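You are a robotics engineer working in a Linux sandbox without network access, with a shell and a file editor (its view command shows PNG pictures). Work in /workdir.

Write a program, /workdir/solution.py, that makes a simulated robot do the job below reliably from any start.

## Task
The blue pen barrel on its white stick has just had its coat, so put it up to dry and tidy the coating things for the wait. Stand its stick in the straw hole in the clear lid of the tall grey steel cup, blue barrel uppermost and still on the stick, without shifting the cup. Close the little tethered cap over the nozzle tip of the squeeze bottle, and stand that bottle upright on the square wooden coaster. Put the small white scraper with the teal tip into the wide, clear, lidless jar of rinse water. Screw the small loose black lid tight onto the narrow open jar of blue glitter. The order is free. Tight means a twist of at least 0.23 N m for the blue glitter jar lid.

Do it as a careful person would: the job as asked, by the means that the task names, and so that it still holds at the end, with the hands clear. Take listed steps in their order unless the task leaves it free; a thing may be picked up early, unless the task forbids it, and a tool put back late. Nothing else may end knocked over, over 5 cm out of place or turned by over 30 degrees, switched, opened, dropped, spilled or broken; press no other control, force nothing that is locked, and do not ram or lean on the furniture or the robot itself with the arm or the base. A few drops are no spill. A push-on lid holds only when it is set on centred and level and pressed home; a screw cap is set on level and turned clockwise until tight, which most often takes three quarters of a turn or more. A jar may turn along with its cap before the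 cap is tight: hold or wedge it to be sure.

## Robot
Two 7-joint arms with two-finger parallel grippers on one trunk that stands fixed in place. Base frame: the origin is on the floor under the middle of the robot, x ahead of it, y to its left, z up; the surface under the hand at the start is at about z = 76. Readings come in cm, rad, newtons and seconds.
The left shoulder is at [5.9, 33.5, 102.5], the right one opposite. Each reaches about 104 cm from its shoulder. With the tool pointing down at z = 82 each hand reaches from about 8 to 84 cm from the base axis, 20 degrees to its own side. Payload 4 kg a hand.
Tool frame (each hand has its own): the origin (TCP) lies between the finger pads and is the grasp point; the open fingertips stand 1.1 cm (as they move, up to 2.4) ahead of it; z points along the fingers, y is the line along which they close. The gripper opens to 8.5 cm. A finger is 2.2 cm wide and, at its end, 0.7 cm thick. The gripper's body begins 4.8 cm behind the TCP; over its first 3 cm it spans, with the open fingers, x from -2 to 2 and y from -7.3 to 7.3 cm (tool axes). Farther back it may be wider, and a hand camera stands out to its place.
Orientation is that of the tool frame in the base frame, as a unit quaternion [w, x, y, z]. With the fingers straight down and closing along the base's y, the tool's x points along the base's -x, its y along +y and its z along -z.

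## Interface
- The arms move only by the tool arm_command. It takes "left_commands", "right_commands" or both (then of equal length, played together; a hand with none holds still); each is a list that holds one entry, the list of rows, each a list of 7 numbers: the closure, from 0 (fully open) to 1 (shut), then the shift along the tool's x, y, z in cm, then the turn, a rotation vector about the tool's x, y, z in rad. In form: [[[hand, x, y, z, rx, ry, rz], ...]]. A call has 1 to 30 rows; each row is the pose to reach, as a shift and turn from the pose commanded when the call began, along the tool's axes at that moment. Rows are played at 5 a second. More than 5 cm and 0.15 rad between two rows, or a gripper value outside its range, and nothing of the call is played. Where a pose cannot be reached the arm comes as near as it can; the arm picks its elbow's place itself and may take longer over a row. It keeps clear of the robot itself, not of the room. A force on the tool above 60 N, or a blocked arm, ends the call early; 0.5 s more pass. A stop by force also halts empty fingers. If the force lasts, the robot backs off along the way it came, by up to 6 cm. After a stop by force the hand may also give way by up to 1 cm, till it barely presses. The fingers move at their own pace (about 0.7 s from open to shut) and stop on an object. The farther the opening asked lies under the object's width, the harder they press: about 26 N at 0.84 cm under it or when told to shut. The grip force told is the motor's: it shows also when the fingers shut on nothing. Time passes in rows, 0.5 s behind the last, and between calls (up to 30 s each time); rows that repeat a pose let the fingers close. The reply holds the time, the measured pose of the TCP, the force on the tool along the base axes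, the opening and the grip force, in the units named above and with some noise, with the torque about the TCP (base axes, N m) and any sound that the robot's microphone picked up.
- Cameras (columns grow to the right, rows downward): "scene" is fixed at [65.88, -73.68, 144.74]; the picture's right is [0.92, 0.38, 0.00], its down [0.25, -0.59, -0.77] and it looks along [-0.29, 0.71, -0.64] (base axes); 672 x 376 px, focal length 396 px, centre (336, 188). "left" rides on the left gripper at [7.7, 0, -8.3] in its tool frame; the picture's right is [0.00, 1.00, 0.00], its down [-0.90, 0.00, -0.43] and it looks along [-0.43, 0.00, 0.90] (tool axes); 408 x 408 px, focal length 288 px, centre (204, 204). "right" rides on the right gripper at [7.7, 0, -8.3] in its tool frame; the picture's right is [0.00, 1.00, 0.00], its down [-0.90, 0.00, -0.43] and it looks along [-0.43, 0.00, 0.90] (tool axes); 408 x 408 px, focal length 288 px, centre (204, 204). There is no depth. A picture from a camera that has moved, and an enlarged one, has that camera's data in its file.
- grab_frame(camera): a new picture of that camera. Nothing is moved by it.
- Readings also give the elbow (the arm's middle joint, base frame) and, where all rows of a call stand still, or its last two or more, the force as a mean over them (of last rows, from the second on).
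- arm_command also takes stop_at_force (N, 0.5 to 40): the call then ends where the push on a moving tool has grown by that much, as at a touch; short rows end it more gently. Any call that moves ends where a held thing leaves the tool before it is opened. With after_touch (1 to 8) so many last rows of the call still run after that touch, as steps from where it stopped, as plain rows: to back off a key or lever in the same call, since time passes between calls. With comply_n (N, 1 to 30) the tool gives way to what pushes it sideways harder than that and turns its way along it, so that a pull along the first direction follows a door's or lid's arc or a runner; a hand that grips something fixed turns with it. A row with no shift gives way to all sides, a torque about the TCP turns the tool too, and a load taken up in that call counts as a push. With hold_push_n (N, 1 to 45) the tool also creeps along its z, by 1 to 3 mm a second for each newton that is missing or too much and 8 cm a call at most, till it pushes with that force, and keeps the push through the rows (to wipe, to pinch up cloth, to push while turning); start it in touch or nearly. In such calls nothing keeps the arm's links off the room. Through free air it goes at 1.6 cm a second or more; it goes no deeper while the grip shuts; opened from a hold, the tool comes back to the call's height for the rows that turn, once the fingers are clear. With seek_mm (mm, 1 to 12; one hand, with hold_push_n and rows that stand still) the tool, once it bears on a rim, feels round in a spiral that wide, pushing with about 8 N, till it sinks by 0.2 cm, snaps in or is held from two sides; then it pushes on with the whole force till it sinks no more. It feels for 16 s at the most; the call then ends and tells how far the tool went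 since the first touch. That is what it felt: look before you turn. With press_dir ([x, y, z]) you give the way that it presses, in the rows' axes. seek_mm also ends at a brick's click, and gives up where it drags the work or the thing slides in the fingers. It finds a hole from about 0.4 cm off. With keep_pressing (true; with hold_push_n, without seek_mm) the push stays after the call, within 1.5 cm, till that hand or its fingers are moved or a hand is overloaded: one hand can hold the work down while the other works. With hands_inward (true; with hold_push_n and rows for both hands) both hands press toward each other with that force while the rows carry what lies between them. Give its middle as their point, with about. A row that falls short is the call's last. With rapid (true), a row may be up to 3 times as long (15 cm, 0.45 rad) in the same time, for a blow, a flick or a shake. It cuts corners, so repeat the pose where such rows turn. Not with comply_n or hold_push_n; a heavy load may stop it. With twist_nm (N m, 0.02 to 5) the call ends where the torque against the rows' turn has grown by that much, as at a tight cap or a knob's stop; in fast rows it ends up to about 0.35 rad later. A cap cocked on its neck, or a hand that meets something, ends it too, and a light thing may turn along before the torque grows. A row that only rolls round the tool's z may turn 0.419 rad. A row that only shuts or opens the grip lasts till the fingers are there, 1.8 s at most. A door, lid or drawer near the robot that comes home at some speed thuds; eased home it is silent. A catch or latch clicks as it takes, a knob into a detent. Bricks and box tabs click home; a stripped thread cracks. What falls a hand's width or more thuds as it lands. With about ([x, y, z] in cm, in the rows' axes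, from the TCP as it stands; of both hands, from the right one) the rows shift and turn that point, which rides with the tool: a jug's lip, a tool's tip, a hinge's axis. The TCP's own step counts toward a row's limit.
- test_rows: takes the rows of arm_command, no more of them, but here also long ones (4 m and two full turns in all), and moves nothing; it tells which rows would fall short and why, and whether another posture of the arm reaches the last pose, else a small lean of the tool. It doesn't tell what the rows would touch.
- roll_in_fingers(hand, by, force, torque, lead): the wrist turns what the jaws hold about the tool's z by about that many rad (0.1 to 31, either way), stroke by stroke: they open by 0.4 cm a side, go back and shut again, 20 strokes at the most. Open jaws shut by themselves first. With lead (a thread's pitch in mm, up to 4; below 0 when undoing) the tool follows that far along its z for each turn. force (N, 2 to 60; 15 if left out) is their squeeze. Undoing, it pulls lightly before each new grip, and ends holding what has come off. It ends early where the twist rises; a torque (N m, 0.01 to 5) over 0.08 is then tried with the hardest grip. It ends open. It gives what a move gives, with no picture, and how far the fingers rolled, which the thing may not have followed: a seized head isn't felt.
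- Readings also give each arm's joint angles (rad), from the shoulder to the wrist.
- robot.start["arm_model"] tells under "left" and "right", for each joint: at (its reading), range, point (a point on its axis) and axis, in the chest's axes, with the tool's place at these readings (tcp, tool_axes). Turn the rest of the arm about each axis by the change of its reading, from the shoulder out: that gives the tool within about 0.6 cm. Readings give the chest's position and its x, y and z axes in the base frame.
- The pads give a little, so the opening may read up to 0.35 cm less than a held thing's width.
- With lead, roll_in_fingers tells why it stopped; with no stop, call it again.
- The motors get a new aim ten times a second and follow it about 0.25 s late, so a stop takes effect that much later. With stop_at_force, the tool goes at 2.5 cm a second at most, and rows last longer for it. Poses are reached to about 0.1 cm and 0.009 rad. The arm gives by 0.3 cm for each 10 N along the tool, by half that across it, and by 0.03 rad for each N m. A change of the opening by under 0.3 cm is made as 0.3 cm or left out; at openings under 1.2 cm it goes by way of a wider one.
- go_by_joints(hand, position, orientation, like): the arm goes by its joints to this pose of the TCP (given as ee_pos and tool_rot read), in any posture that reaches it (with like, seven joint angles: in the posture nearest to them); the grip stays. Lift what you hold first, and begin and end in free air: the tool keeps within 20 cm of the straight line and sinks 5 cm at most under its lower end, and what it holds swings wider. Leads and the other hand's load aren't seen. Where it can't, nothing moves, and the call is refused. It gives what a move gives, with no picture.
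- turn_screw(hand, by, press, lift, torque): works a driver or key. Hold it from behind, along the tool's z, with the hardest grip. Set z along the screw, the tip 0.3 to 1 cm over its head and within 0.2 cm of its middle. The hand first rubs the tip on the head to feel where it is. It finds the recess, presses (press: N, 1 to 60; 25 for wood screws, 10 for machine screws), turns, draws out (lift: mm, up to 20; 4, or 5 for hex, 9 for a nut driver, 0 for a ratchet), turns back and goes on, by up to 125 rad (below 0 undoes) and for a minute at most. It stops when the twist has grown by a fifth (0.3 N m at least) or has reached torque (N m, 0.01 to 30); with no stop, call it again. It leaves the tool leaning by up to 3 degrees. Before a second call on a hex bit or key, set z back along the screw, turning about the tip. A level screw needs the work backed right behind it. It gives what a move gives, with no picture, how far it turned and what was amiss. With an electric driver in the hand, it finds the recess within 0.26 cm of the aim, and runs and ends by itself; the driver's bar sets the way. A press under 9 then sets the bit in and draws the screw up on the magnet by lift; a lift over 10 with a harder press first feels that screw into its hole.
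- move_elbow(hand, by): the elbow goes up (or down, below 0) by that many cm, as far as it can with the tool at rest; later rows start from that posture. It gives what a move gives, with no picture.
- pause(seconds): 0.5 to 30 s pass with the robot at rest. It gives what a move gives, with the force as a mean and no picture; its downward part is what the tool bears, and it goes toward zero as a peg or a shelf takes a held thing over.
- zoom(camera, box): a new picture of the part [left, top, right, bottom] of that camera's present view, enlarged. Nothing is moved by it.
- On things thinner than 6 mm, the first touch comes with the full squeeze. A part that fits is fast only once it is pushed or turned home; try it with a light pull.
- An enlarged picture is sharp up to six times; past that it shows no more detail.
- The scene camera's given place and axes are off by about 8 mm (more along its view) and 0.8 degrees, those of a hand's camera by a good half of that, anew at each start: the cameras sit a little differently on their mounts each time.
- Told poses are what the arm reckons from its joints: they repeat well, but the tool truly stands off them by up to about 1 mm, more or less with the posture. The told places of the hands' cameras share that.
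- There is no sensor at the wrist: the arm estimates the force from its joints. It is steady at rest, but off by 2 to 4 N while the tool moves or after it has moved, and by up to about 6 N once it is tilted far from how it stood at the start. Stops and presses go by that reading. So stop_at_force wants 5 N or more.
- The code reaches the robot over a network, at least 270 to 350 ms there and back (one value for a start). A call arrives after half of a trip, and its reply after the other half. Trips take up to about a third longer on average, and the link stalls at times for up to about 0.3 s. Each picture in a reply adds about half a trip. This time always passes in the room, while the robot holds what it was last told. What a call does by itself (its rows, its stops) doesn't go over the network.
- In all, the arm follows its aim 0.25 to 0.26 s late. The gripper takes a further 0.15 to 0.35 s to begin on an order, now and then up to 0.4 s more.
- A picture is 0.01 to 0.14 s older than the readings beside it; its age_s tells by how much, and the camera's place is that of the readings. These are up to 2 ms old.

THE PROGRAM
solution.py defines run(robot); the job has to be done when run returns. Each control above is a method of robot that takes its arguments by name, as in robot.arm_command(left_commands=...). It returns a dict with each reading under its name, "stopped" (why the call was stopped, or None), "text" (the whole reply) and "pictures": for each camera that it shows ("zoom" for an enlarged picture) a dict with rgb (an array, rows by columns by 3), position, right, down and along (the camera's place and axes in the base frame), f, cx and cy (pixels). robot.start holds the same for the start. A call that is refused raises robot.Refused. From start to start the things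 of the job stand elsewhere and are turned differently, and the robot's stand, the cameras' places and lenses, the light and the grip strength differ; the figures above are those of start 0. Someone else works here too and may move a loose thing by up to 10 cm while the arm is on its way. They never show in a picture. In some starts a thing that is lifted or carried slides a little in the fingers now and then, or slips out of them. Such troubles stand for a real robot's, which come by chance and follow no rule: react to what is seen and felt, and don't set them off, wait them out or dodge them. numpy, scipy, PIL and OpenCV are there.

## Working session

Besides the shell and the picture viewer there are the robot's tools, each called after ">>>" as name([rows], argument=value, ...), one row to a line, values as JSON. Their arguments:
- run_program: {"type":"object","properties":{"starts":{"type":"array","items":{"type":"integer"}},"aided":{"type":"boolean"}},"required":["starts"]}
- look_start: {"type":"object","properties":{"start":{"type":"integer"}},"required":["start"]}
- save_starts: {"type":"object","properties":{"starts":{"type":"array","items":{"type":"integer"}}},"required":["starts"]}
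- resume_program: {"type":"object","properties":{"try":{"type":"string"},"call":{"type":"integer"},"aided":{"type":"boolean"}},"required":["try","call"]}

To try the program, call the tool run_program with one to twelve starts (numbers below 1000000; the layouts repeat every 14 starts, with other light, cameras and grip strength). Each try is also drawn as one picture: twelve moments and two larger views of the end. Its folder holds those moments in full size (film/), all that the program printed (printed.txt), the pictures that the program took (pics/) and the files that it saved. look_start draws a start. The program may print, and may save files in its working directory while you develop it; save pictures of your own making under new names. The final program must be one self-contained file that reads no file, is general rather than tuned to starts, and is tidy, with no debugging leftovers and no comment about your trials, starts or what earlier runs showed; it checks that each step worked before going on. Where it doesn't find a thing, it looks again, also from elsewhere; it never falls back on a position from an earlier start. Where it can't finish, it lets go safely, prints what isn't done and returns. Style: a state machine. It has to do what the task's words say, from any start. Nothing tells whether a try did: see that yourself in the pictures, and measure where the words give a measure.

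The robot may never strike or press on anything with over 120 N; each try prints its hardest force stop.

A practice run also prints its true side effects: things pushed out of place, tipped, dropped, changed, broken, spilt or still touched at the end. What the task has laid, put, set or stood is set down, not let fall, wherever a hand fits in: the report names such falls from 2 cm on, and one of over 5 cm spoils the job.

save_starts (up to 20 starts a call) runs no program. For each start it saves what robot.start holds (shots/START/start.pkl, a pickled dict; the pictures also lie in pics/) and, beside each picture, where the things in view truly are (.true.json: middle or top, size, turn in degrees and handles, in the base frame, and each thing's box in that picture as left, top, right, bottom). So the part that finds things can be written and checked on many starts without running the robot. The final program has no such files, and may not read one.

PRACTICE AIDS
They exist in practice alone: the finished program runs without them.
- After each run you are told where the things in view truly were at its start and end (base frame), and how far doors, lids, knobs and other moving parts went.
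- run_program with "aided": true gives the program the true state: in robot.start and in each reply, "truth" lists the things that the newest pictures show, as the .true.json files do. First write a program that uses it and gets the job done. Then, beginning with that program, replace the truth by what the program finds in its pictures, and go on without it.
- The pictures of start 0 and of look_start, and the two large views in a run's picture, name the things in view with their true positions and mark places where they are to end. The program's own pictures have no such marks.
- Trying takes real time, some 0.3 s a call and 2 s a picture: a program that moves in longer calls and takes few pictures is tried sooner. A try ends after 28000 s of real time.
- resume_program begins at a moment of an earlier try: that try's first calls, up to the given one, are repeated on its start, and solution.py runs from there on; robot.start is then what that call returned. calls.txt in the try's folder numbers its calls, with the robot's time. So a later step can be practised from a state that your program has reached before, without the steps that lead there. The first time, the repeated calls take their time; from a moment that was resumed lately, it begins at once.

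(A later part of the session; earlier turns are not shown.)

```bash
cd /workdir; sed -n 1,440p src/e_job.py
```

```text
# ---------------------------------------------------------------- what is known of the bench

class Bench:
    """The latest sighting of each thing, and the ways to get a new one."""

    THINGS = (STAND, CUP, WATER_JAR, GLITTER_JAR, COASTER, BOTTLE, LID, SCRAPER, PEN)
    VIEWS = ((40, -6, -75, 50), (66, 3, -25, 62), (36, 10, -45, 85), (36, 42, 10, 85))
    TURNERS_FROM_STAND = dots((-38, -31, -24, -17, -10), (-28, -41))

    def __init__(self, rig):
        self.rig, self.seen, self.surveys, self.misses = rig, {}, 0, []

    def __getitem__(self, thing):
        if thing not in self.seen:
            raise Trouble(f"the {thing.name} is not to be seen")
        return self.seen[thing]

    def note(self, thing, seen, doubt=0.0):
        self.seen[thing] = seen
        self.rig.standing[thing.name] = [(*seen.place[:2], radius + doubt, seen.place[2] + height) for radius, height in thing.body]
        return seen

    def forget(self, thing):
        self.seen.pop(thing, None)
        self.rig.standing.pop(thing.name, None)

    def survey(self):
        """Look over the whole bench with both hands, each time from somewhat other places."""
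        rig, pictures = self.rig, []
        rng = np.random.default_rng(self.surveys)
        rig.standing["anything"] = [(220.0, 0.0, 200.0, ROOF)]
        try:
            for arm in rig.arms:
                arm.other.park()
                own = [] if self.surveys else [rig.first[arm.side]]
                for x, y, azimuth, dip in self.VIEWS + min(self.surveys, 1) * rng.uniform(-1, 1, (4, 4)) * (5, 7, 15, 5):
                    own += rig.look(arm, np.array([x, y * arm.sign, TABLE]), azimuth * arm.sign * DEG, dip * DEG, 48, leeway=40)
                rig.lenses[arm.side].calibrate(own)
                pictures += own
        finally:
            del rig.standing["anything"]
        self.surveys += 1
        for thing in self.THINGS:
            last = self.seen.get(thing)
            seen = (last and thing.find(pictures, last.place, 3.0)) or thing.find(pictures)
            if seen and thing is BOTTLE and COASTER in self.seen and apart(seen.place, self[COASTER].place) < 5.5:
                seen = thing.find(pictures, seen.place, 2.0, TABLE + COASTER_HEIGHT)
            if seen:
                self.note(thing, seen)
            else:
                self.seen.pop(thing, None)
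        if GLITTER_JAR in self.seen and self[GLITTER_JAR].shape is LIDDED_JAR:
            self.forget(LID)
        if STAND in self.seen:
            rig.back_limit = self[STAND].place[0] + 5
            rig.standing["turners"] = [(*spot, 5.5, CLUTTER_TOP) for spot in self[STAND].place[:2] + self.TURNERS_FROM_STAND]

    def pictures_of(self, arm, target, views, distance, radius=np.inf, leeway=20):
        """Pictures of a place; a view is (degrees round from the arm's side of it, degrees of dip)."""
        straight, pictures = bearing(target - arm.shoulder), []
        for swing, dip in views:
            pictures += self.rig.look(arm, target, straight + arm.sign * swing * DEG, dip * DEG, distance, radius, leeway, pictures)
        return pictures

    def locate(self, thing, arm):
        """Look for a thing where it was; if it is gone from there, look round that place from more sides."""
        last, pictures = self[thing], []
        for swing, distance in ((0, 34), (-45, 44), (45, 44)):
            pictures += self.pictures_of(arm, last.point(0, 0, 0.6 * thing.height), [(swing, 72 - 1.2 * thing.height)], distance)
            seen = pictures and thing.refind(pictures, last)
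            if not seen and len(pictures) > 1:
                seen = thing.find(pictures, last.place, MOVED_AT_MOST)
            if seen:
                return self.note(thing, seen)
        del self.seen[thing]
        raise Trouble(f"the {thing.name} is not where it was")

    def confirm(self, thing, arm):
        """A sighting of the thing from where the hand is; None if it is gone, and then all round its place is avoided.

        A view counts for nothing if the hand hides the thing, or if it has missed it at this place before.
        """
        last, picture = self[thing], self.rig.grab(arm)
        if picture.sees(last.place + last.shape.edges[:, :3] @ last.frame.T).mean() < 0.25:
            return last
        seen = thing.refind([picture], last)
        if seen and apart(seen.place, last.place) < 1.5:
            return seen
        if any(apart(place, last.place) < 1 and np.linalg.norm(eye - picture.place) < 4 for place, eye in self.misses):
            return last
        self.misses.append((last.place, picture.place))
        self.note(thing, last, doubt=MOVED_AT_MOST)
        return None

    def open_places(self, z):
        """Places at this height over the front strip of the bench, the roomiest first."""
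        places = dots(np.arange(*OPEN_STRIP[:2], 4), np.arange(*OPEN_STRIP[2:], 4.5), z)
        return places[np.argsort(self.crowding(places), kind="stable")]

    def crowding(self, places, but=None):
        """How unhandy each place is for the things that stand round it, the tall ones most."""
        gaps, heights = self.gaps(places, but)
        return 0.1 * np.abs(places[:, 1]) - np.minimum((gaps - 0.4 * np.minimum(heights, 18)).min(1), 9)

    def gaps(self, places, but):
        """The level distances from places to all that stands but one thing, and the heights of what stands."""
        x, y, radii, tops = np.array([body[1:] for body in self.rig.obstacles(self.rig.left) if body[0] != but]).T
        return np.hypot(places[..., :1] - x, places[..., 1:2] - y) - radii, tops - TABLE

    def places_in_line(self, thing):
        """A few roomy places to which a small round thing can be drawn in a straight line, the best first."""
        start = self[thing].place
        places = self.open_places(start[2])
        gaps, lengths = self.gaps(np.linspace(start, places, 16), thing.name)[0], np.linalg.norm(places - start, axis=1)
        free = (gaps > np.minimum(3.2, gaps[0] - 0.05)).all((0, 2)) & (lengths > 4)
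        return [places[i] for i in np.argsort(0.1 * lengths + self.crowding(places, thing.name)) if free[i]][:8]


class Held:
    """A thing in a hand: its pose in the tool frame, and the way back to where it was taken."""

    def __init__(self, arm, thing, seen):
        self.arm, self.thing, self.shape, self.width = arm, thing, seen.shape, arm.width
        self.place, self.frame = arm.to_tool(seen.place) * (1, 0, 1), arm.frame.T @ seen.frame
        if thing.mark:
            self.frame = turn_between(self.frame[:, 0], self.frame[:, 0] * (1, 0, 1)) @ self.frame
        self.taken_at, self.lifted_posture = arm.place, arm.posture

    @property
    def balls(self):
        return self.thing.balls(self.place, self.frame)

    def tool_pose(self, place, frame):
        """The tool's pose that gives the thing this pose."""
        tool = frame @ self.frame.T
        return place - tool @ self.place, tool

    def righted(self, axis, direction):
        """The thing's frame after the least turn that points one of its axes in a direction."""
        frame = self.arm.frame @ self.frame
        return turn_between(frame[:, axis], direction) @ frame

    def remeasure(self, pictures, gain):
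        """See whether the thing has slid or swung in the fingers: then that fits the pictures better by `gain`."""
        pads = np.array([0, 0, fingertip_reach(self.width) - 0.6])

        def posing(guesses):
            swung = Rotation.from_rotvec(guesses[:, 3:]).as_matrix()
            return self.arm.to_base(pads + swung @ (self.place - pads) + guesses[:, :3]), self.arm.frame @ swung @ self.frame

        steps = np.array([0.25, 0.15, 0.25, 0.5 * DEG, 2 * DEG, 0.5 * DEG])
        guesses = dots(np.arange(-8, 9) * 0.25, (-0.2, 0, 0.2), np.arange(-4, 5) * 0.25, 0, np.arange(-24, 25, 2) * DEG, 0)
        sunk = np.outer(np.arange(0, 4.5, 0.1), [*(-UP @ self.arm.frame), 0, 0, 0])
        firm = self.shape.fit(pictures, posing, np.zeros((1, 6)), 0.25 * steps, 0.08)
        slid = self.shape.fit(pictures, posing, np.vstack([guesses, sunk]), steps, 0.2)
        if slid.score > max(0.85 * self.shape.sure, gain * firm.score):
            self.place, self.frame = self.arm.to_tool(slid.place), self.arm.frame.T @ slid.frame


def pinch_pose(spot, frame, width):
    """The tool pose in which the lowest part of the fingertips, shut to this width, is at the spot."""
    corner = -PAD_HALF_WIDTH * np.clip(frame[2, 0] * 1e3, -1, 1)
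    return spot - frame @ (corner, 0, fingertip_reach(width)), frame


def raised(pose, up, back=0.0):
    """A pose moved up, and back along the fingers."""
    return pose[0] + up * UP - back * pose[1][:, 2], pose[1]


# ---------------------------------------------------------------- the chores
# A state is a method that acts, checks the outcome and returns the next state, or None when its chore is done.

class Chore:
    """One part of the job. Its states begin with `find`; `is_done` looks whether its goal holds."""

    goal = ""
    may_undo = ()

    def __init__(self, bench):
        self.bench, self.rig = bench, bench.rig
        self.arm = None
        self.done, self.failures = False, 0

    def nearer_arm(self, thing):
        arm = min(self.rig.arms, key=lambda arm: apart(arm.shoulder, self.bench[thing].place))
        arm.other.park()
        return arm

    def plan_with_carry(self, thing, options, costs, opening, placings):
        """The grasps after which one of the `placings(arm, place, frame, **rules)` can follow, with its cost added."""
        seen = self.bench[thing]

        def workable(arm):
            scene = dict(width=opening, other=arm.other.balls(arm.other.parked_posture))
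            for plan in arm.plans(options, costs, touching=[thing.name], **scene)[:40]:
                tool_place, tool = plan.poses[-1]
                place, frame = (seen.place - tool_place) @ tool, tool.T @ seen.frame
                for onward in placings(arm, place, frame, start=plan.postures[0], load=thing.balls(place, frame), **scene)[:1]:
                    plan.cost += onward.cost
                    yield plan

        return [plan for arm in self.rig.arms for plan in islice(workable(arm), 4)]

    def glides(self, thing, goals, swings, lift, arm, place, frame, **rules):
        """Plans that carry a thing low over the bench straight to one of the goals, turning it by one of the swings."""
        if arm.held:
            start, tool = at_height(arm.to_base(place), TABLE + thing.lift + lift), arm.frame
        else:
            start, tool = self.bench[thing].point(0, 0, lift), self.bench[thing].frame @ frame.T
        options, costs, shares = [], [], np.linspace(0, 1, 7)
        for (rank, goal), swing in product(enumerate(goals), np.multiply(swings, DEG)):
            spots, tools = np.linspace(start, at_height(goal, start[2]), 7), [turn(UP, share * swing) @ tool for share in shares]
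            poses = [(spot - turned @ place, turned) for spot, turned in zip(spots, tools)]
            options.append(poses + [raised(poses[-1], 1, back=9)])
            costs.append(0.4 * rank + 0.5 * abs(swing))
        return arm.plans(options, costs, tries=1, touching=[thing.name], **rules)

    def approach(self, plans, opening, what):
        """Bring a hand, opened so far, to the start of the cheapest plan to which there is a way; returns that plan."""
        for plan in sorted(plans, key=lambda plan: plan.cost)[:8]:
            self.arm = arm = plan.arm
            if not arm.other.way_out:
                arm.other.park()
            arm.jaws(opening)
            if arm.fly(plan.postures[0]):
                return plan
        raise Trouble(f"no way to reach the {what}")

    def grasp(self, thing, plans, opening, width, squeeze=FULL_OPEN):
        """Go in by one of the plans and grip, looking on the way; the thing's sighting, or None if it was no longer there."""
        plan = self.approach(plans, opening, thing.name)
        arm, planned = plan.arm, self.bench[thing]
        seen = self.bench.confirm(thing, arm)
        if seen:
            spin = seen.frame @ planned.frame.T
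            poses = [(seen.place + spin @ (place - planned.place), spin @ frame) for place, frame in plan.poses]
            arm.way_out = poses[-2::-1]
            self.bench.note(thing, seen)
            arm.ease(*poses)
        if not (seen and self.bench.confirm(thing, arm)):
            arm.way_out = [(at_height(arm.place, max(arm.place[2], CLUTTER_TOP, TABLE + thing.height + 8)), arm.frame)]
            arm.back_out()
            return None
        arm.jaws(width + 0.4, rows=3)
        arm.jaws(max(0.0, width - squeeze), rows=3)
        if abs(arm.width - width) > 0.45 or arm.reading("finger_force") < 3:
            raise Trouble(f"the fingers missed the {thing.name}")
        return seen

    def pick_up(self, thing, plans, opening, width, lift, **squeeze):
        """Grasp and lift; whether the thing was there."""
        seen = self.grasp(thing, plans, opening, width, **squeeze)
        if seen:
            arm = self.arm
            arm.held = Held(arm, thing, seen)
            self.bench.forget(thing)
            arm.move(arm.place + lift * UP, step=min(1.5, lift / 5))
            self.check_grip()
            arm.held.lifted_posture, arm.way_out = arm.posture, []
        return bool(seen)

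    def check_grip(self):
        if not self.arm.grips:
            raise Trouble(f"the {self.arm.held.thing.name} slipped out of the fingers")

    def leave(self, opening, floor=TABLE):
        """Let go of the held thing where it stands and draw the hand back."""
        arm, held = self.arm, self.arm.held
        place = at_height(arm.to_base(held.place), floor + held.thing.lift)
        self.bench.note(held.thing, Sighting(held.shape, place, held.righted(2, UP), 1.0))
        arm.let_go(opening - arm.width)
        arm.way_out = [raised((arm.place, arm.frame), 1, back=9)]
        arm.back_out()

    def shunt(self, thing, grasps, width, goals):
        """Move a thing, just clear of the bench, to the first of the goals that can be reached."""
        opening = width + 1.8
        glides = partial(self.glides, thing, goals, (0,), 0.6)
        plans = goals and self.plan_with_carry(thing, [[raised(pose, 4, back=6), pose] for pose in grasps], 0.0, opening, glides)
        if self.pick_up(thing, plans, opening, width, lift=0.6):
            arm = self.arm
            arm.way_out = [(arm.place, arm.frame)]
            arm.ease(*cheapest(glides(arm, arm.held.place, arm.held.frame, margin=0.0), f"move the {thing.name}").poses[1:-1])
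            self.check_grip()
            arm.lower(arm.held.taken_at[2])
            self.leave(opening)

    def watch(self, target, focus, views, distance, radius):
        """The free hand measures the held thing and its target; whether the target is still there."""
        pictures = self.bench.pictures_of(self.arm.other, focus, views, distance, radius, leeway=70)
        self.check_grip()
        if len(pictures) > 1:
            self.arm.held.remeasure(pictures, gain=1.0)
        else:
            self.arm.held.remeasure(pictures + [self.rig.grab(self.arm)], gain=1.3)
        seen = target.refind(pictures or [self.rig.grab(self.arm)], self.bench[target])
        self.bench.note(target, seen or self.bench.locate(target, self.arm.other))
        return bool(seen)

    def may_let_go(self, target):
        """The free hand takes a last look at the target; if it has been moved, the load is drawn out again."""
        if self.bench.confirm(target, self.arm.other):
            return True
        self.arm.back_out()
        self.bench.locate(target, self.arm.other)
        return False


class RinseScraper(Chore):
    goal = "put the scraper into the jar of rinse water"

    def find(self):
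        if self.failures and self.is_done(self.nearer_arm(WATER_JAR)):
            return None
        self.bench.locate(SCRAPER, self.nearer_arm(SCRAPER))
        return self.pick

    @property
    def width(self):
        return 2.2 if self.bench[SCRAPER].shape in FLAT_SCRAPERS else 1.0

    def pinch(self, along, pitch, flipped):
        scraper = self.bench[SCRAPER]
        spot = at_height(scraper.point(along, 0, 0), TABLE + 0.17)
        return pinch_pose(spot, tool_frame(scraper.azimuth, pitch * DEG, flipped), self.width)

    def pick(self):
        ways = list(product((55, 66, 77, 88, 99), (False, True)))
        poses = [self.pinch(-4.5, *way) for way in ways]
        costs = [0.03 * abs(pitch - 68) + flipped for pitch, flipped in ways]
        plans = self.plan_with_carry(SCRAPER, [[raised(pose, 9), pose] for pose in poses], costs, 4.4, self.placings)
        if not plans:
            return self.draw_out
        return self.carry if self.pick_up(SCRAPER, plans, 4.4, self.width, lift=9) else self.find

    def draw_out(self):
        """The end of the handle is hemmed in: take the scraper wherever it can be had, to lay it in the open."""
        ways = list(product((-4.5, -2, 0.5, 2.4), (35, 50, 70, 90, 110, 130, 145), (False, True)))
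        options = [[raised(pose, 9), pose] for pose in (self.pinch(*way) for way in ways)]
        costs = [0.02 * abs(pitch - 90) + 0.1 * abs(along) for along, pitch, _ in ways]
        opening = self.width + 1.4
        plans = self.plan_with_carry(SCRAPER, options, costs, opening, self.layings)
        return self.lay_down if self.pick_up(SCRAPER, plans, opening, self.width, lift=9) else self.find

    def layings(self, arm, place, frame, **rules):
        """Plans that hold the scraper level over a roomy place and then on it."""
        tools = [turn(UP, azimuth) @ frame.T for azimuth in circle(30)]
        poses = [(goal - tool @ place, tool) for goal in self.bench.open_places(TABLE + SCRAPER.lift)[:3] for tool in tools]
        return arm.plans([[raised(pose, 9), pose, raised(pose, 1, back=9)] for pose in poses], **rules)

    def lay_down(self):
        arm = self.arm
        over, pose, _ = arm.begin(self.layings(arm, arm.held.place, arm.held.frame), "lay the scraper down").poses
        self.check_grip()
        arm.way_out = [over]
        arm.ease(raised(pose, 1.5))
        arm.lower(pose[0][2])
        self.leave(4.4)
        return self.find

    def placings(self, arm, place, frame, **rules):
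        """Plans that hold the scraper, teal tip down, over the jar and then in it."""
        middle = self.bench[WATER_JAR].point(0, 0, 5.8)
        ways = [(azimuth, lean) for azimuth in circle(20) for lean in (-12, 0, 12)]
        tools = [turn(UP, azimuth) @ turn((0, 1, 0), (90 + lean) * DEG) @ frame.T for azimuth, lean in ways]
        poses = [(middle - tool @ place, tool) for tool in tools]
        return arm.plans([[raised(pose, 12), pose] for pose in poses], [0.01 * abs(lean + 12) for _, lean in ways],
                         touching=[WATER_JAR.name], **rules)

    def carry(self):
        self.arm.other.park()
        held = self.arm.held
        self.arm.begin(self.placings(self.arm, held.place, held.frame), "reach the water jar")
        self.check_grip()
        return self.aim

    def aim(self):
        there = self.watch(WATER_JAR, self.bench[WATER_JAR].point(0, 0, 11), [(0, 35)], 36, 13)
        return self.sink if there else self.carry

    def sink(self):
        arm, jar = self.arm, self.bench[WATER_JAR]
        frame = arm.frame @ arm.held.frame
        if frame[2, 0] > -np.cos(16 * DEG):
            frame = arm.held.righted(0, -UP)
        pose = arm.held.tool_pose(jar.point(0, 0, 5.8), frame)
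        arm.way_out = [raised(pose, 11)]
        arm.ease(raised(pose, 11), raised(pose, 1.4))
        arm.lower(pose[0][2] - 0.6)
        if not self.may_let_go(WATER_JAR):
            return self.carry
        arm.let_go(1.2)
        arm.way_out = [raised((arm.place, arm.frame), 2, back=2), raised(pose, 10, back=4)]
        arm.back_out()
        return self.check

    def check(self):
        if not self.is_done(self.arm):
            raise Trouble("the scraper does not show in the jar")

    def is_done(self, arm):
        jar = self.bench[WATER_JAR]
        inside = np.vstack([jar.place + ring(radius, z, 16)[:, :3] for radius in (0.8, 1.8, 2.7) for z in (0.6, 1.3, 2.0)])
        for view in ((0, 80), (-60, 62), (60, 62)):
            for picture in self.bench.pictures_of(arm, jar.point(0, 0, 4), [view], 30, 9):
                teal = picture.layer("teal", 0.2 * picture.scale(jar.place))
                if picture.sample(teal, picture.project(inside)).max() > 0.15:
                    return True
        return False


class CloseGlitterJar(Chore):
    goal = "screw the black lid tight onto the glitter jar"

    TWIST = 0.35
    LEAST_TURN = 3.6
    SEATED = TABLE + JAR_HEIGHT - 0.68
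    HALF_STROKE = 32 * DEG
    JAR_WIDTH, LID_WIDTH, PICKING_WIDTH, STROKING_WIDTH = 4.0, 4.7, 6.6, 6.0
    TIPS_OVER_RIM = 0.25

    def __init__(self, bench):
        super().__init__(bench)
        self.holder, self.home, self.rolls = None, None, ()
        self.turned, self.unscrewed, self.tight = 0.0, False, False

    def find(self):
        if self.bench.locate(GLITTER_JAR, self.nearer_arm(GLITTER_JAR)).shape is OPEN_JAR:
            self.locate_lid(self.nearer_arm(LID))
        return self.return_jar if self.tight else self.hold

    def locate_lid(self, arm):
        """Black on black, the lid is faint from afar; from near it has to show clearly."""
        if self.bench.locate(LID, arm).score < 0.42:
            self.bench.forget(LID)
            raise Trouble("what looked like the lid is something else")

    @property
    def top(self):
```

```bash
cd /workdir; sed -n 441,880p src/e_job.py
```

```text
        """The place of the TCP that turns the lid."""
        return at_height(self.bench[GLITTER_JAR].place, self.SEATED + self.TIPS_OVER_RIM + fingertip_reach(self.LID_WIDTH))

    def lid_grasps(self, arm, holder_posture):
        spot = self.bench[LID].point(0, 0, self.TIPS_OVER_RIM)
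        poses = [pinch_pose(spot, tool_frame(azimuth, 90 * DEG), self.LID_WIDTH) for azimuth in circle(15)]
        return arm.plans([[raised(pose, JAR_HEIGHT + 5), pose] for pose in poses], width=self.PICKING_WIDTH, touching=[LID.name],
                         other=arm.other.balls(holder_posture, width=self.JAR_WIDTH))

    def turnings(self, arm, holder_posture, start=None, margin=1.0):
        """Plans that come down on the jar with room for the strokes of the wrist; the two hands may come close."""
        options = [[(self.top + up * UP, tool_frame(azimuth + share * self.HALF_STROKE, 90 * DEG))
                    for up, share in ((6, 1), (0, 1), (0, 0), (0, -1))] for azimuth in circle(10)]
        middles, radii, behind = arm.other.balls(holder_posture, width=self.JAR_WIDTH)
        return arm.plans(options, start=start, width=self.STROKING_WIDTH, margin=margin, touching=[GLITTER_JAR.name],
                         other=(middles, radii - 0.8, behind))

    def holding_cost(self, grip):
        """The cost of a grip on the jar with that of the other hand's work beside it; inf if that can't be done."""
        cost = grip.cost
        for planner in [self.turnings] + [self.lid_grasps] * (self.bench[GLITTER_JAR].shape is OPEN_JAR):
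            if np.isfinite(cost):
                cost += min((plan.cost for plan in planner(grip.arm.other, grip.postures[-1])), default=np.inf)
        return cost

    def hold(self):
        """One hand grips the jar low down from the side."""
        jar = self.bench[GLITTER_JAR]
        ways = [(azimuth, *way) for azimuth in circle(10)
                for way in ((17, False, 4.0), (21, False, 3.7), (26, False, 3.2), (36, True, 3.0), (42, True, 2.1))]
        poses = [raised((jar.point(0, 0, z), tool_frame(azimuth, pitch * DEG, flipped)), 0, back=1.0) for azimuth, pitch, flipped, z in ways]
        grips = self.rig.plans([[raised(pose, 10, back=2), pose] for pose in poses], [0.06 * way[1] for way in ways], 14,
                               width=5.6, touching=[GLITTER_JAR.name])
        for grip in grips:
            grip.cost = self.holding_cost(grip)
        grips = [grip for grip in grips if np.isfinite(grip.cost)]
        if not grips or (self.failures >= 2 and self.home is None):
            return self.draw_out
        seen = self.grasp(GLITTER_JAR, grips, 5.6, self.JAR_WIDTH)
        if not seen:
            return self.find
        self.holder, self.arm = self.arm, self.arm.other
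        seen.place = self.holder.to_base(self.holder.to_tool((seen.place + jar.place) / 2) * (1, 0, 1))
        return self.pick if seen.shape is OPEN_JAR else self.carry

    def draw_out(self):
        """There is no room for both hands: bring the lid into the open if it is hemmed in or in the way, else the jar."""
        jar, places = self.bench[GLITTER_JAR], self.bench.places_in_line(GLITTER_JAR)
        if jar.shape is OPEN_JAR and not any(places and self.lid_grasps(arm, arm.other.parked_posture) for arm in self.rig.arms):
            grasps = [pinch_pose(self.bench[LID].point(0, 0, self.TIPS_OVER_RIM), tool_frame(azimuth, pitch * DEG), self.LID_WIDTH)
                      for azimuth, pitch in product(circle(20), (50, 70))]
            self.shunt(LID, grasps, self.LID_WIDTH, self.bench.places_in_line(LID))
        else:
            self.home = jar.place if self.home is None else self.home
            self.shunt_jar(places)
        return self.find

    def shunt_jar(self, goals):
        jar = self.bench[GLITTER_JAR]
        grasps = [raised((jar.point(0, 0, JAR_HEIGHT - 0.6), tool_frame(azimuth, pitch * DEG)), 0, back=0.6)
                  for azimuth, pitch in product(circle(20), (30, 50, 70, 90, 110, 130))]
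        self.shunt(GLITTER_JAR, grasps, self.JAR_WIDTH if jar.shape is OPEN_JAR else self.LID_WIDTH, goals)

    def pick(self):
        arm, holding = self.arm, self.holder.posture
        plans = self.lid_grasps(arm, holding)[:8]
        for plan in plans:
            plan.cost += min((onward.cost for onward in self.turnings(arm, holding, plan.postures[0])), default=99)
        if self.pick_up(LID, plans, self.PICKING_WIDTH, self.LID_WIDTH, JAR_HEIGHT + 5):
            return self.carry
        self.locate_lid(arm)
        return self.pick

    def carry(self):
        arm = self.arm
        poses = arm.begin(self.turnings(arm, self.holder.posture, margin=0.6), "turn the lid").poses
        arm.way_out, self.rolls = poses[:1], (poses[1][1], poses[-1][1])
        return self.seat if arm.held else self.tighten

    def seat(self):
        """Set the lid on level; if it bears on the rim, press it and then feel round till it sinks over the neck."""
        arm, jar = self.arm, self.bench[GLITTER_JAR]
        self.check_grip()
        pose = arm.held.tool_pose(at_height(jar.place, self.SEATED), arm.held.righted(2, UP))
        for feeling in ({}, {"seek_mm": 7}, {"seek_mm": 12}):
            arm.ease(raised(pose, 2))
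            arm.lower(pose[0][2] - 0.6, step=0.1)
            felt = ""
            if arm.place[2] > pose[0][2] + 0.3:
                felt = arm.play([[arm.closure, 0, 0, 0, 0, 0, 0]] * 10, hold_push_n=8, **feeling)["stopped"] or ""
            self.check_grip()
            if arm.place[2] < pose[0][2] + 0.3 or "sank" in felt:
                arm.held, jar.shape, self.turned = None, LIDDED_JAR, 0.0
                return self.tighten
        raise Trouble("the lid does not go over the jar's neck")

    def stroke(self, start, end, **options):
        """Take a new grip on the lid at one roll of the wrist and turn to the other; whether the turn was stopped."""
        arm = self.arm
        arm.jaws(self.STROKING_WIDTH, rows=2)
        arm.ease((self.top, start))
        arm.jaws(0.0, rows=4)
        if abs(arm.width - self.LID_WIDTH) > 0.4:
            raise Trouble("the fingers missed the lid on the jar")
        reply = arm.follow([(arm.place - 0.05 * UP, end)], swing=0.1, **options)
        self.turned += wrap(bearing(start[:, 0]) - bearing(arm.frame[:, 0]))
        return bool(reply["stopped"])

    def tighten(self):
        """Tight is when the twist stops three strokes running, the last of them at once."""
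        stops = 0
        for _ in range(14):
            before = self.turned
            stops = stops + 1 if self.stroke(*self.rolls, twist_nm=self.TWIST) else 0
            if stops >= 3 and self.turned - before < 0.5:
                return self.release if self.turned > self.LEAST_TURN or self.unscrewed else self.unscrew
        raise Trouble("the lid does not get tight")

    def unscrew(self):
        """A lid that binds early is cocked; turned back and let go, it settles level."""
        self.unscrewed = True
        for _ in range(int(self.turned / (2 * self.HALF_STROKE)) + 2):
            self.stroke(*self.rolls[::-1])
        self.turned = 0.0
        return self.tighten

    def release(self):
        self.tight = True
        self.arm.let_go(self.STROKING_WIDTH - self.arm.width)
        self.arm.back_out()
        self.arm.park()
        self.holder.let_go(1.8)
        self.holder.back_out()
        return self.return_jar

    def return_jar(self):
        if self.home is None or apart(self.bench[GLITTER_JAR].place, self.home) < 2.5:
            return self.check
        way = unit(self.bench[GLITTER_JAR].place - self.home)
        self.shunt_jar([self.home + short * way for short in (0.5, 2.0)])
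        return self.find

    def check(self):
        if not self.is_done(self.nearer_arm(GLITTER_JAR)):
            raise Trouble("the lid does not show on the jar")

    def is_done(self, arm):
        jar = self.bench[GLITTER_JAR]
        seen = GLITTER_JAR.find(self.bench.pictures_of(arm, jar.point(0, 0, 4), [(0, 50)], 30, 10, leeway=50), jar.place, 1.5)
        return bool(seen) and self.bench.note(GLITTER_JAR, seen).shape is LIDDED_JAR


class CapBottle(Chore):
    goal = "close the tip cap of the squeeze bottle"

    # Where the flank of the shut fingers meets the strap on its way up and over: (distance from the axis, height).
    SWEEP = ((4.6, 16.5), (3.76, 17.85), (3.3, 18.6), (2.73, 19.15), (2.05, 19.35), (1.2, 19.35))

    def __init__(self, bench):
        super().__init__(bench)
        self.cap, self.sweeps = None, 0

    def find(self):
        self.arm = self.nearer_arm(BOTTLE)
        self.bench.locate(BOTTLE, self.arm)
        return self.check

    def check(self):
        if self.is_done(self.arm):
            return None
        return self.sweep if self.cap else self.find

    def is_done(self, arm):
        bottle = self.bench[BOTTLE]
        for views in (((-35, 35), (0, 70), (30, 35)), ((55, 50), (0, 25), (-60, 50))):
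            pictures = self.bench.pictures_of(arm, bottle.point(0, 0, 18), views, 24, 4.8)
            nozzle = NOZZLE.find(pictures, bottle.place, 1.0, bottle.place[2]) if len(pictures) > 1 else None
            self.cap = nozzle and find_tip_cap(pictures, nozzle)
            if self.cap:
                bottle.place = nozzle.place
                return self.cap.frame[2, 2] > np.cos(7 * DEG)
        return False

    def sweep(self):
        bottle = self.bench[BOTTLE]
        outward = bearing(self.cap.frame[:, 1]) - 90 * DEG
        stations = np.array(self.SWEEP)
        stations[-1, 0] -= 0.15 * min(self.sweeps, 2)
        spots = [bottle.place + distance * heading(outward) + height * UP for distance, height in stations]
        options, costs = [], []
        for skew, roll, side in dots((0, -15, 15, -30, 30, -45, 45), (0, -25, 25, -50, 50, -70, 70), (1, -1)):
            frame = tool_frame(outward + skew * DEG, 90 * DEG, flipped=side > 0) @ turn((1, 0, 0), roll * DEG)
            flank = frame @ (side * PAD_HALF_WIDTH, 0, fingertip_reach(0) - 1.2)
            poses = [(spot - flank, frame) for spot in spots]
            options.append([raised(poses[0], 8), *poses])
            costs.append(0.03 * abs(skew) + 0.02 * abs(roll) + 0.5 * (side < 0))
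        plan = self.approach(self.rig.plans(options, costs, 3, width=0.0, touching=[BOTTLE.name]), 0.0, "tip cap")
        arm = self.arm
        if not self.bench.confirm(BOTTLE, arm):
            return self.find
        arm.way_out = [plan.poses[0]]
        arm.ease(plan.poses[1])
        arm.ease(*plan.poses[2:], step=0.2)
        self.sweeps += 1
        clear = (arm.place + 1.5 * heading(outward), arm.frame)
        arm.way_out = [clear, raised(clear, 7)]
        arm.back_out()
        arm.jaws(FULL_OPEN)
        return self.check if self.bench.confirm(BOTTLE, arm) else self.find


class ShelveBottle(Chore):
    goal = "stand the squeeze bottle on the coaster"
    may_undo = (CapBottle,)

    LIFT = 4.0

    def find(self):
        arm = self.nearer_arm(BOTTLE)
        if self.is_done(arm):
            return None
        self.bench.locate(BOTTLE, arm)
        return self.pick

    def pick(self):
        bottle = self.bench[BOTTLE]
        poses = [raised((bottle.point(0, 0, 11), tool_frame(azimuth, pitch * DEG)), 0, back=0.2)
                 for azimuth in circle(15) for pitch in (18, 26)]
        options = [[(place - 9 * heading(bearing(frame[:, 2])) + 4 * UP, frame), (place, frame)] for place, frame in poses]
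        plans = self.plan_with_carry(BOTTLE, options, 0.0, FULL_OPEN, self.placings)
        return self.measure if self.pick_up(BOTTLE, plans, FULL_OPEN, 6.05, self.LIFT, squeeze=0.7) else self.find

    def measure(self):
        """A bottle that has sunk in the fingers must be carried higher, or it would shove the coaster away."""
        arm = self.arm
        middle = arm.to_base(arm.held.place) + 8 * UP
        arm.held.remeasure(self.bench.pictures_of(arm.other, middle, [(0, 30)], 38, 15, leeway=70), gain=1.2)
        return self.carry

    def placings(self, arm, place, frame, **rules):
        return self.glides(BOTTLE, [self.bench[COASTER].place], (0, -20, 20, -40, 40), self.LIFT, arm, place, frame, **rules)

    def carry(self):
        arm = self.arm
        arm.other.park()
        poses = cheapest(self.placings(arm, arm.held.place, arm.held.frame, margin=0.0), "reach the coaster").poses
        arm.way_out.insert(0, (arm.place, arm.frame))
        arm.ease(*poses[:-1])
        self.check_grip()
        return self.aim

    def aim(self):
        there = self.watch(COASTER, self.bench[COASTER].point(0, 0, 8), [(0, 35)], 38, 15)
        return self.set_down if there else self.carry

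    def set_down(self):
        arm = self.arm
        foot = self.bench[COASTER].point(0, 0, COASTER_HEIGHT)
        pose = arm.held.tool_pose(foot, arm.held.righted(2, UP))
        arm.ease((at_height(pose[0], max(arm.place[2], pose[0][2] + 0.8)), pose[1]))
        way_back, arm.way_out = arm.way_out, [(arm.place, arm.frame)]
        touched = arm.lower(min(pose[0][2], arm.held.taken_at[2] + COASTER_HEIGHT) - 1.0, step=0.12)
        if not (touched and self.may_let_go(COASTER)):
            arm.back_out()
            arm.way_out = way_back
            return self.carry
        self.leave(FULL_OPEN, floor=foot[2])
        return self.check

    def check(self):
        if not self.is_done(self.arm.other):
            raise Trouble("the bottle does not show on the coaster")

    def is_done(self, arm):
        last = self.bench[COASTER]
        pictures = self.bench.pictures_of(arm, last.point(0, 0, 7), [(0, 45)], 38)
        coaster = COASTER.refind(pictures, last)
        coaster = self.bench.note(COASTER, coaster) if coaster else self.bench.locate(COASTER, arm)
        if apart(self.bench[BOTTLE].place, coaster.place) > 3:
            return False
        bottle = BOTTLE.find(pictures, coaster.place, 4.0, TABLE + COASTER_HEIGHT)
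        return bool(bottle) and apart(self.bench.note(BOTTLE, bottle).place, coaster.place) < 1.8


class StandPen(Chore):
    goal = "stand the pen's stick in the straw hole of the cup"

    DEPTH = 9.3

    def find(self):
        if self.failures and self.is_done(self.nearer_arm(CUP)):
            return None
        self.bench.locate(PEN, self.nearer_arm(PEN))
        return self.pick

    def pick(self):
        """Only the bare stick is gripped, well short of the wet barrel."""
        pen = self.bench[PEN]
        frames = [tool_frame(pen.azimuth + np.pi, 80 * DEG, flipped) for flipped in (True, False)]
        poses = [pinch_pose(at_height(pen.point(PAD_HALF_WIDTH, 0, 0), TABLE + 0.22), frame, 0.7) for frame in frames]
        plans = self.plan_with_carry(PEN, [[raised(pose, 13), pose] for pose in poses], (0.0, 1.5), 3.0, self.placings)
        return self.carry if self.pick_up(PEN, plans, 3.0, 0.65, lift=13) else self.find

    def placings(self, arm, place, frame, **rules):
        """Plans that hold the stick upright over the hole, then in it, and then draw the hand back."""
        grip = self.bench[CUP].point(0, 0, HOLE_HEIGHT - self.DEPTH + STICK_GRIP)
        tools = [turn(UP, azimuth) @ turn((0, 1, 0), -90 * DEG) @ frame.T for azimuth in circle(10)]
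        poses = [(grip - tool @ place, tool) for tool in tools]
        return arm.plans([[raised(pose, self.DEPTH + 5), pose, raised(pose, 1, back=5)] for pose in poses], touching=[CUP.name], **rules)

    def carry(self):
        self.arm.other.park()
        held = self.arm.held
        self.arm.begin(self.placings(self.arm, held.place, held.frame), "reach the cup")
        self.check_grip()
        return self.aim

    def aim(self):
        there = self.watch(CUP, self.bench[CUP].point(0, 0, HOLE_HEIGHT + 9), [(-35, 25), (35, 25)], 32, 14)
        return self.insert if there else self.carry

    def insert(self):
        arm, cup = self.arm, self.bench[CUP]
        pose = arm.held.tool_pose(cup.point(0, 0, HOLE_HEIGHT + STICK_GRIP), arm.held.righted(0, UP))
        arm.way_out = [raised(pose, 5)]
        arm.ease(raised(pose, 4), raised(pose, 1.5))
        arm.lower(max(pose[0][2] - self.DEPTH - 0.6, cup.place[2] + 19.6), step=0.3)
        self.check_grip()
        if arm.place[2] > pose[0][2] - 0.7 * self.DEPTH:
            arm.back_out()
            return self.aim
        if not self.may_let_go(CUP):
            return self.carry
        self.rig.standing[PEN.name] = [(*cup.place[:2], 2.5, TABLE + 39)]
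        arm.let_go(0.8)
        arm.jaws(5.5, rows=4)
        arm.way_out = [raised((arm.place, arm.frame), 1, back=7)]
        arm.back_out()
        return self.check

    def check(self):
        if not self.is_done(self.arm.other):
            raise Trouble("the pen does not show upright in the cup")

    def is_done(self, arm):
        hole = self.bench[CUP].point(0, 0, HOLE_HEIGHT)

        def posing(guesses):
            """A guess is the stick's place in the hole, its lean, and how far the grip point stands out."""
            frames = Rotation.from_rotvec(guesses[:, 2:] * (1, 1, 0)).as_matrix() @ turn((0, 1, 0), -90 * DEG)
            return hole + guesses[:, :3] * (1, 1, 0) + frames[:, :, 0] * guesses[:, 4:], frames

        play, leans = (-0.5, 0, 0.5), np.arange(-12, 13, 2) * DEG
        guesses = dots(play, play, leans, leans, STICK_GRIP - self.DEPTH + np.arange(-2, 5) * 0.5)
        return any(PEN.shapes[0].fit([picture], posing, guesses, (0.3, 0.3, 2 * DEG, 2 * DEG, 0.5), 0.3).sure
                   for swing in (20, -25) for picture in self.bench.pictures_of(arm, hole + 9 * UP, [(swing, 25)], 34, 15))


# ---------------------------------------------------------------- the job

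class Job:
    """The state machine: survey, then the states of each chore in turn, and `recover` after any trouble."""

    TRIES = 5
    VISITS = 5

    def __init__(self, robot):
        self.rig = Rig(robot)
        self.bench = Bench(self.rig)
        self.chores = [kind(self.bench) for kind in (RinseScraper, CloseGlitterJar, CapBottle, ShelveBottle, StandPen)]
        self.chore, self.visits = self.chores[0], Counter()

    def run(self):
        state = self.survey
        while state != self.report:
            try:
                self.visits[state] += 1
                if self.visits[state] > self.VISITS:
                    raise Trouble(f"no headway in state '{state.__name__}'")
                state = state() or self.chore_done
            except (Trouble, self.rig.robot.Refused) as trouble:
                print(f"Trouble in '{state.__name__}' ({self.chore.goal}): {trouble}")
                self.chore.failures += 1
                state = self.recover if self.visits[self.recover] < 3 else self.report
        self.report()

    def survey(self):
        self.bench.survey()
        return self.choose

    def choose(self):
        waiting = [chore for chore in self.chores if not chore.done and chore.failures < self.TRIES]
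        if not waiting:
            return self.stand_clear
        self.chore = min(waiting, key=lambda chore: chore.failures // 2)
        self.visits.clear()
        return self.chore.find

    def chore_done(self):
        """What this chore may have undone is looked at again."""
        for chore in self.chores:
            chore.done = chore is self.chore or (chore.done and not isinstance(chore, self.chore.may_undo))
        return self.choose

    def recover(self):
        """Put back what is held, open the hands and draw them out, the upper one first; then look anew."""
        for arm in sorted(self.rig.arms, key=lambda arm: -arm.place[2]):
            if arm.grips:
                self.put_back(arm)
            if arm.held:
                arm.way_out = [raised((arm.place, arm.frame), 2, back=9)]
            if arm.way_out and arm.width > 0.3:
                arm.let_go(2.2)
            arm.held = None
            arm.back_out()
            arm.park()
            arm.jaws(FULL_OPEN)
        return self.survey

    def put_back(self, arm):
        arm.back_out()
        if apart(arm.place, arm.held.taken_at) > 1 and not arm.fly(arm.held.lifted_posture):
            raise Trouble(f"no way to take the {arm.held.thing.name} back")
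        arm.lower(arm.held.taken_at[2] - 0.1, step=0.4)

    def stand_clear(self):
        for arm in self.rig.arms:
            arm.park()
        return self.report

    def report(self):
        for chore in self.chores:
            print(f"{'Done' if chore.done else 'NOT DONE'}: {chore.goal}")


def run(robot):
    Job(robot).run()
```

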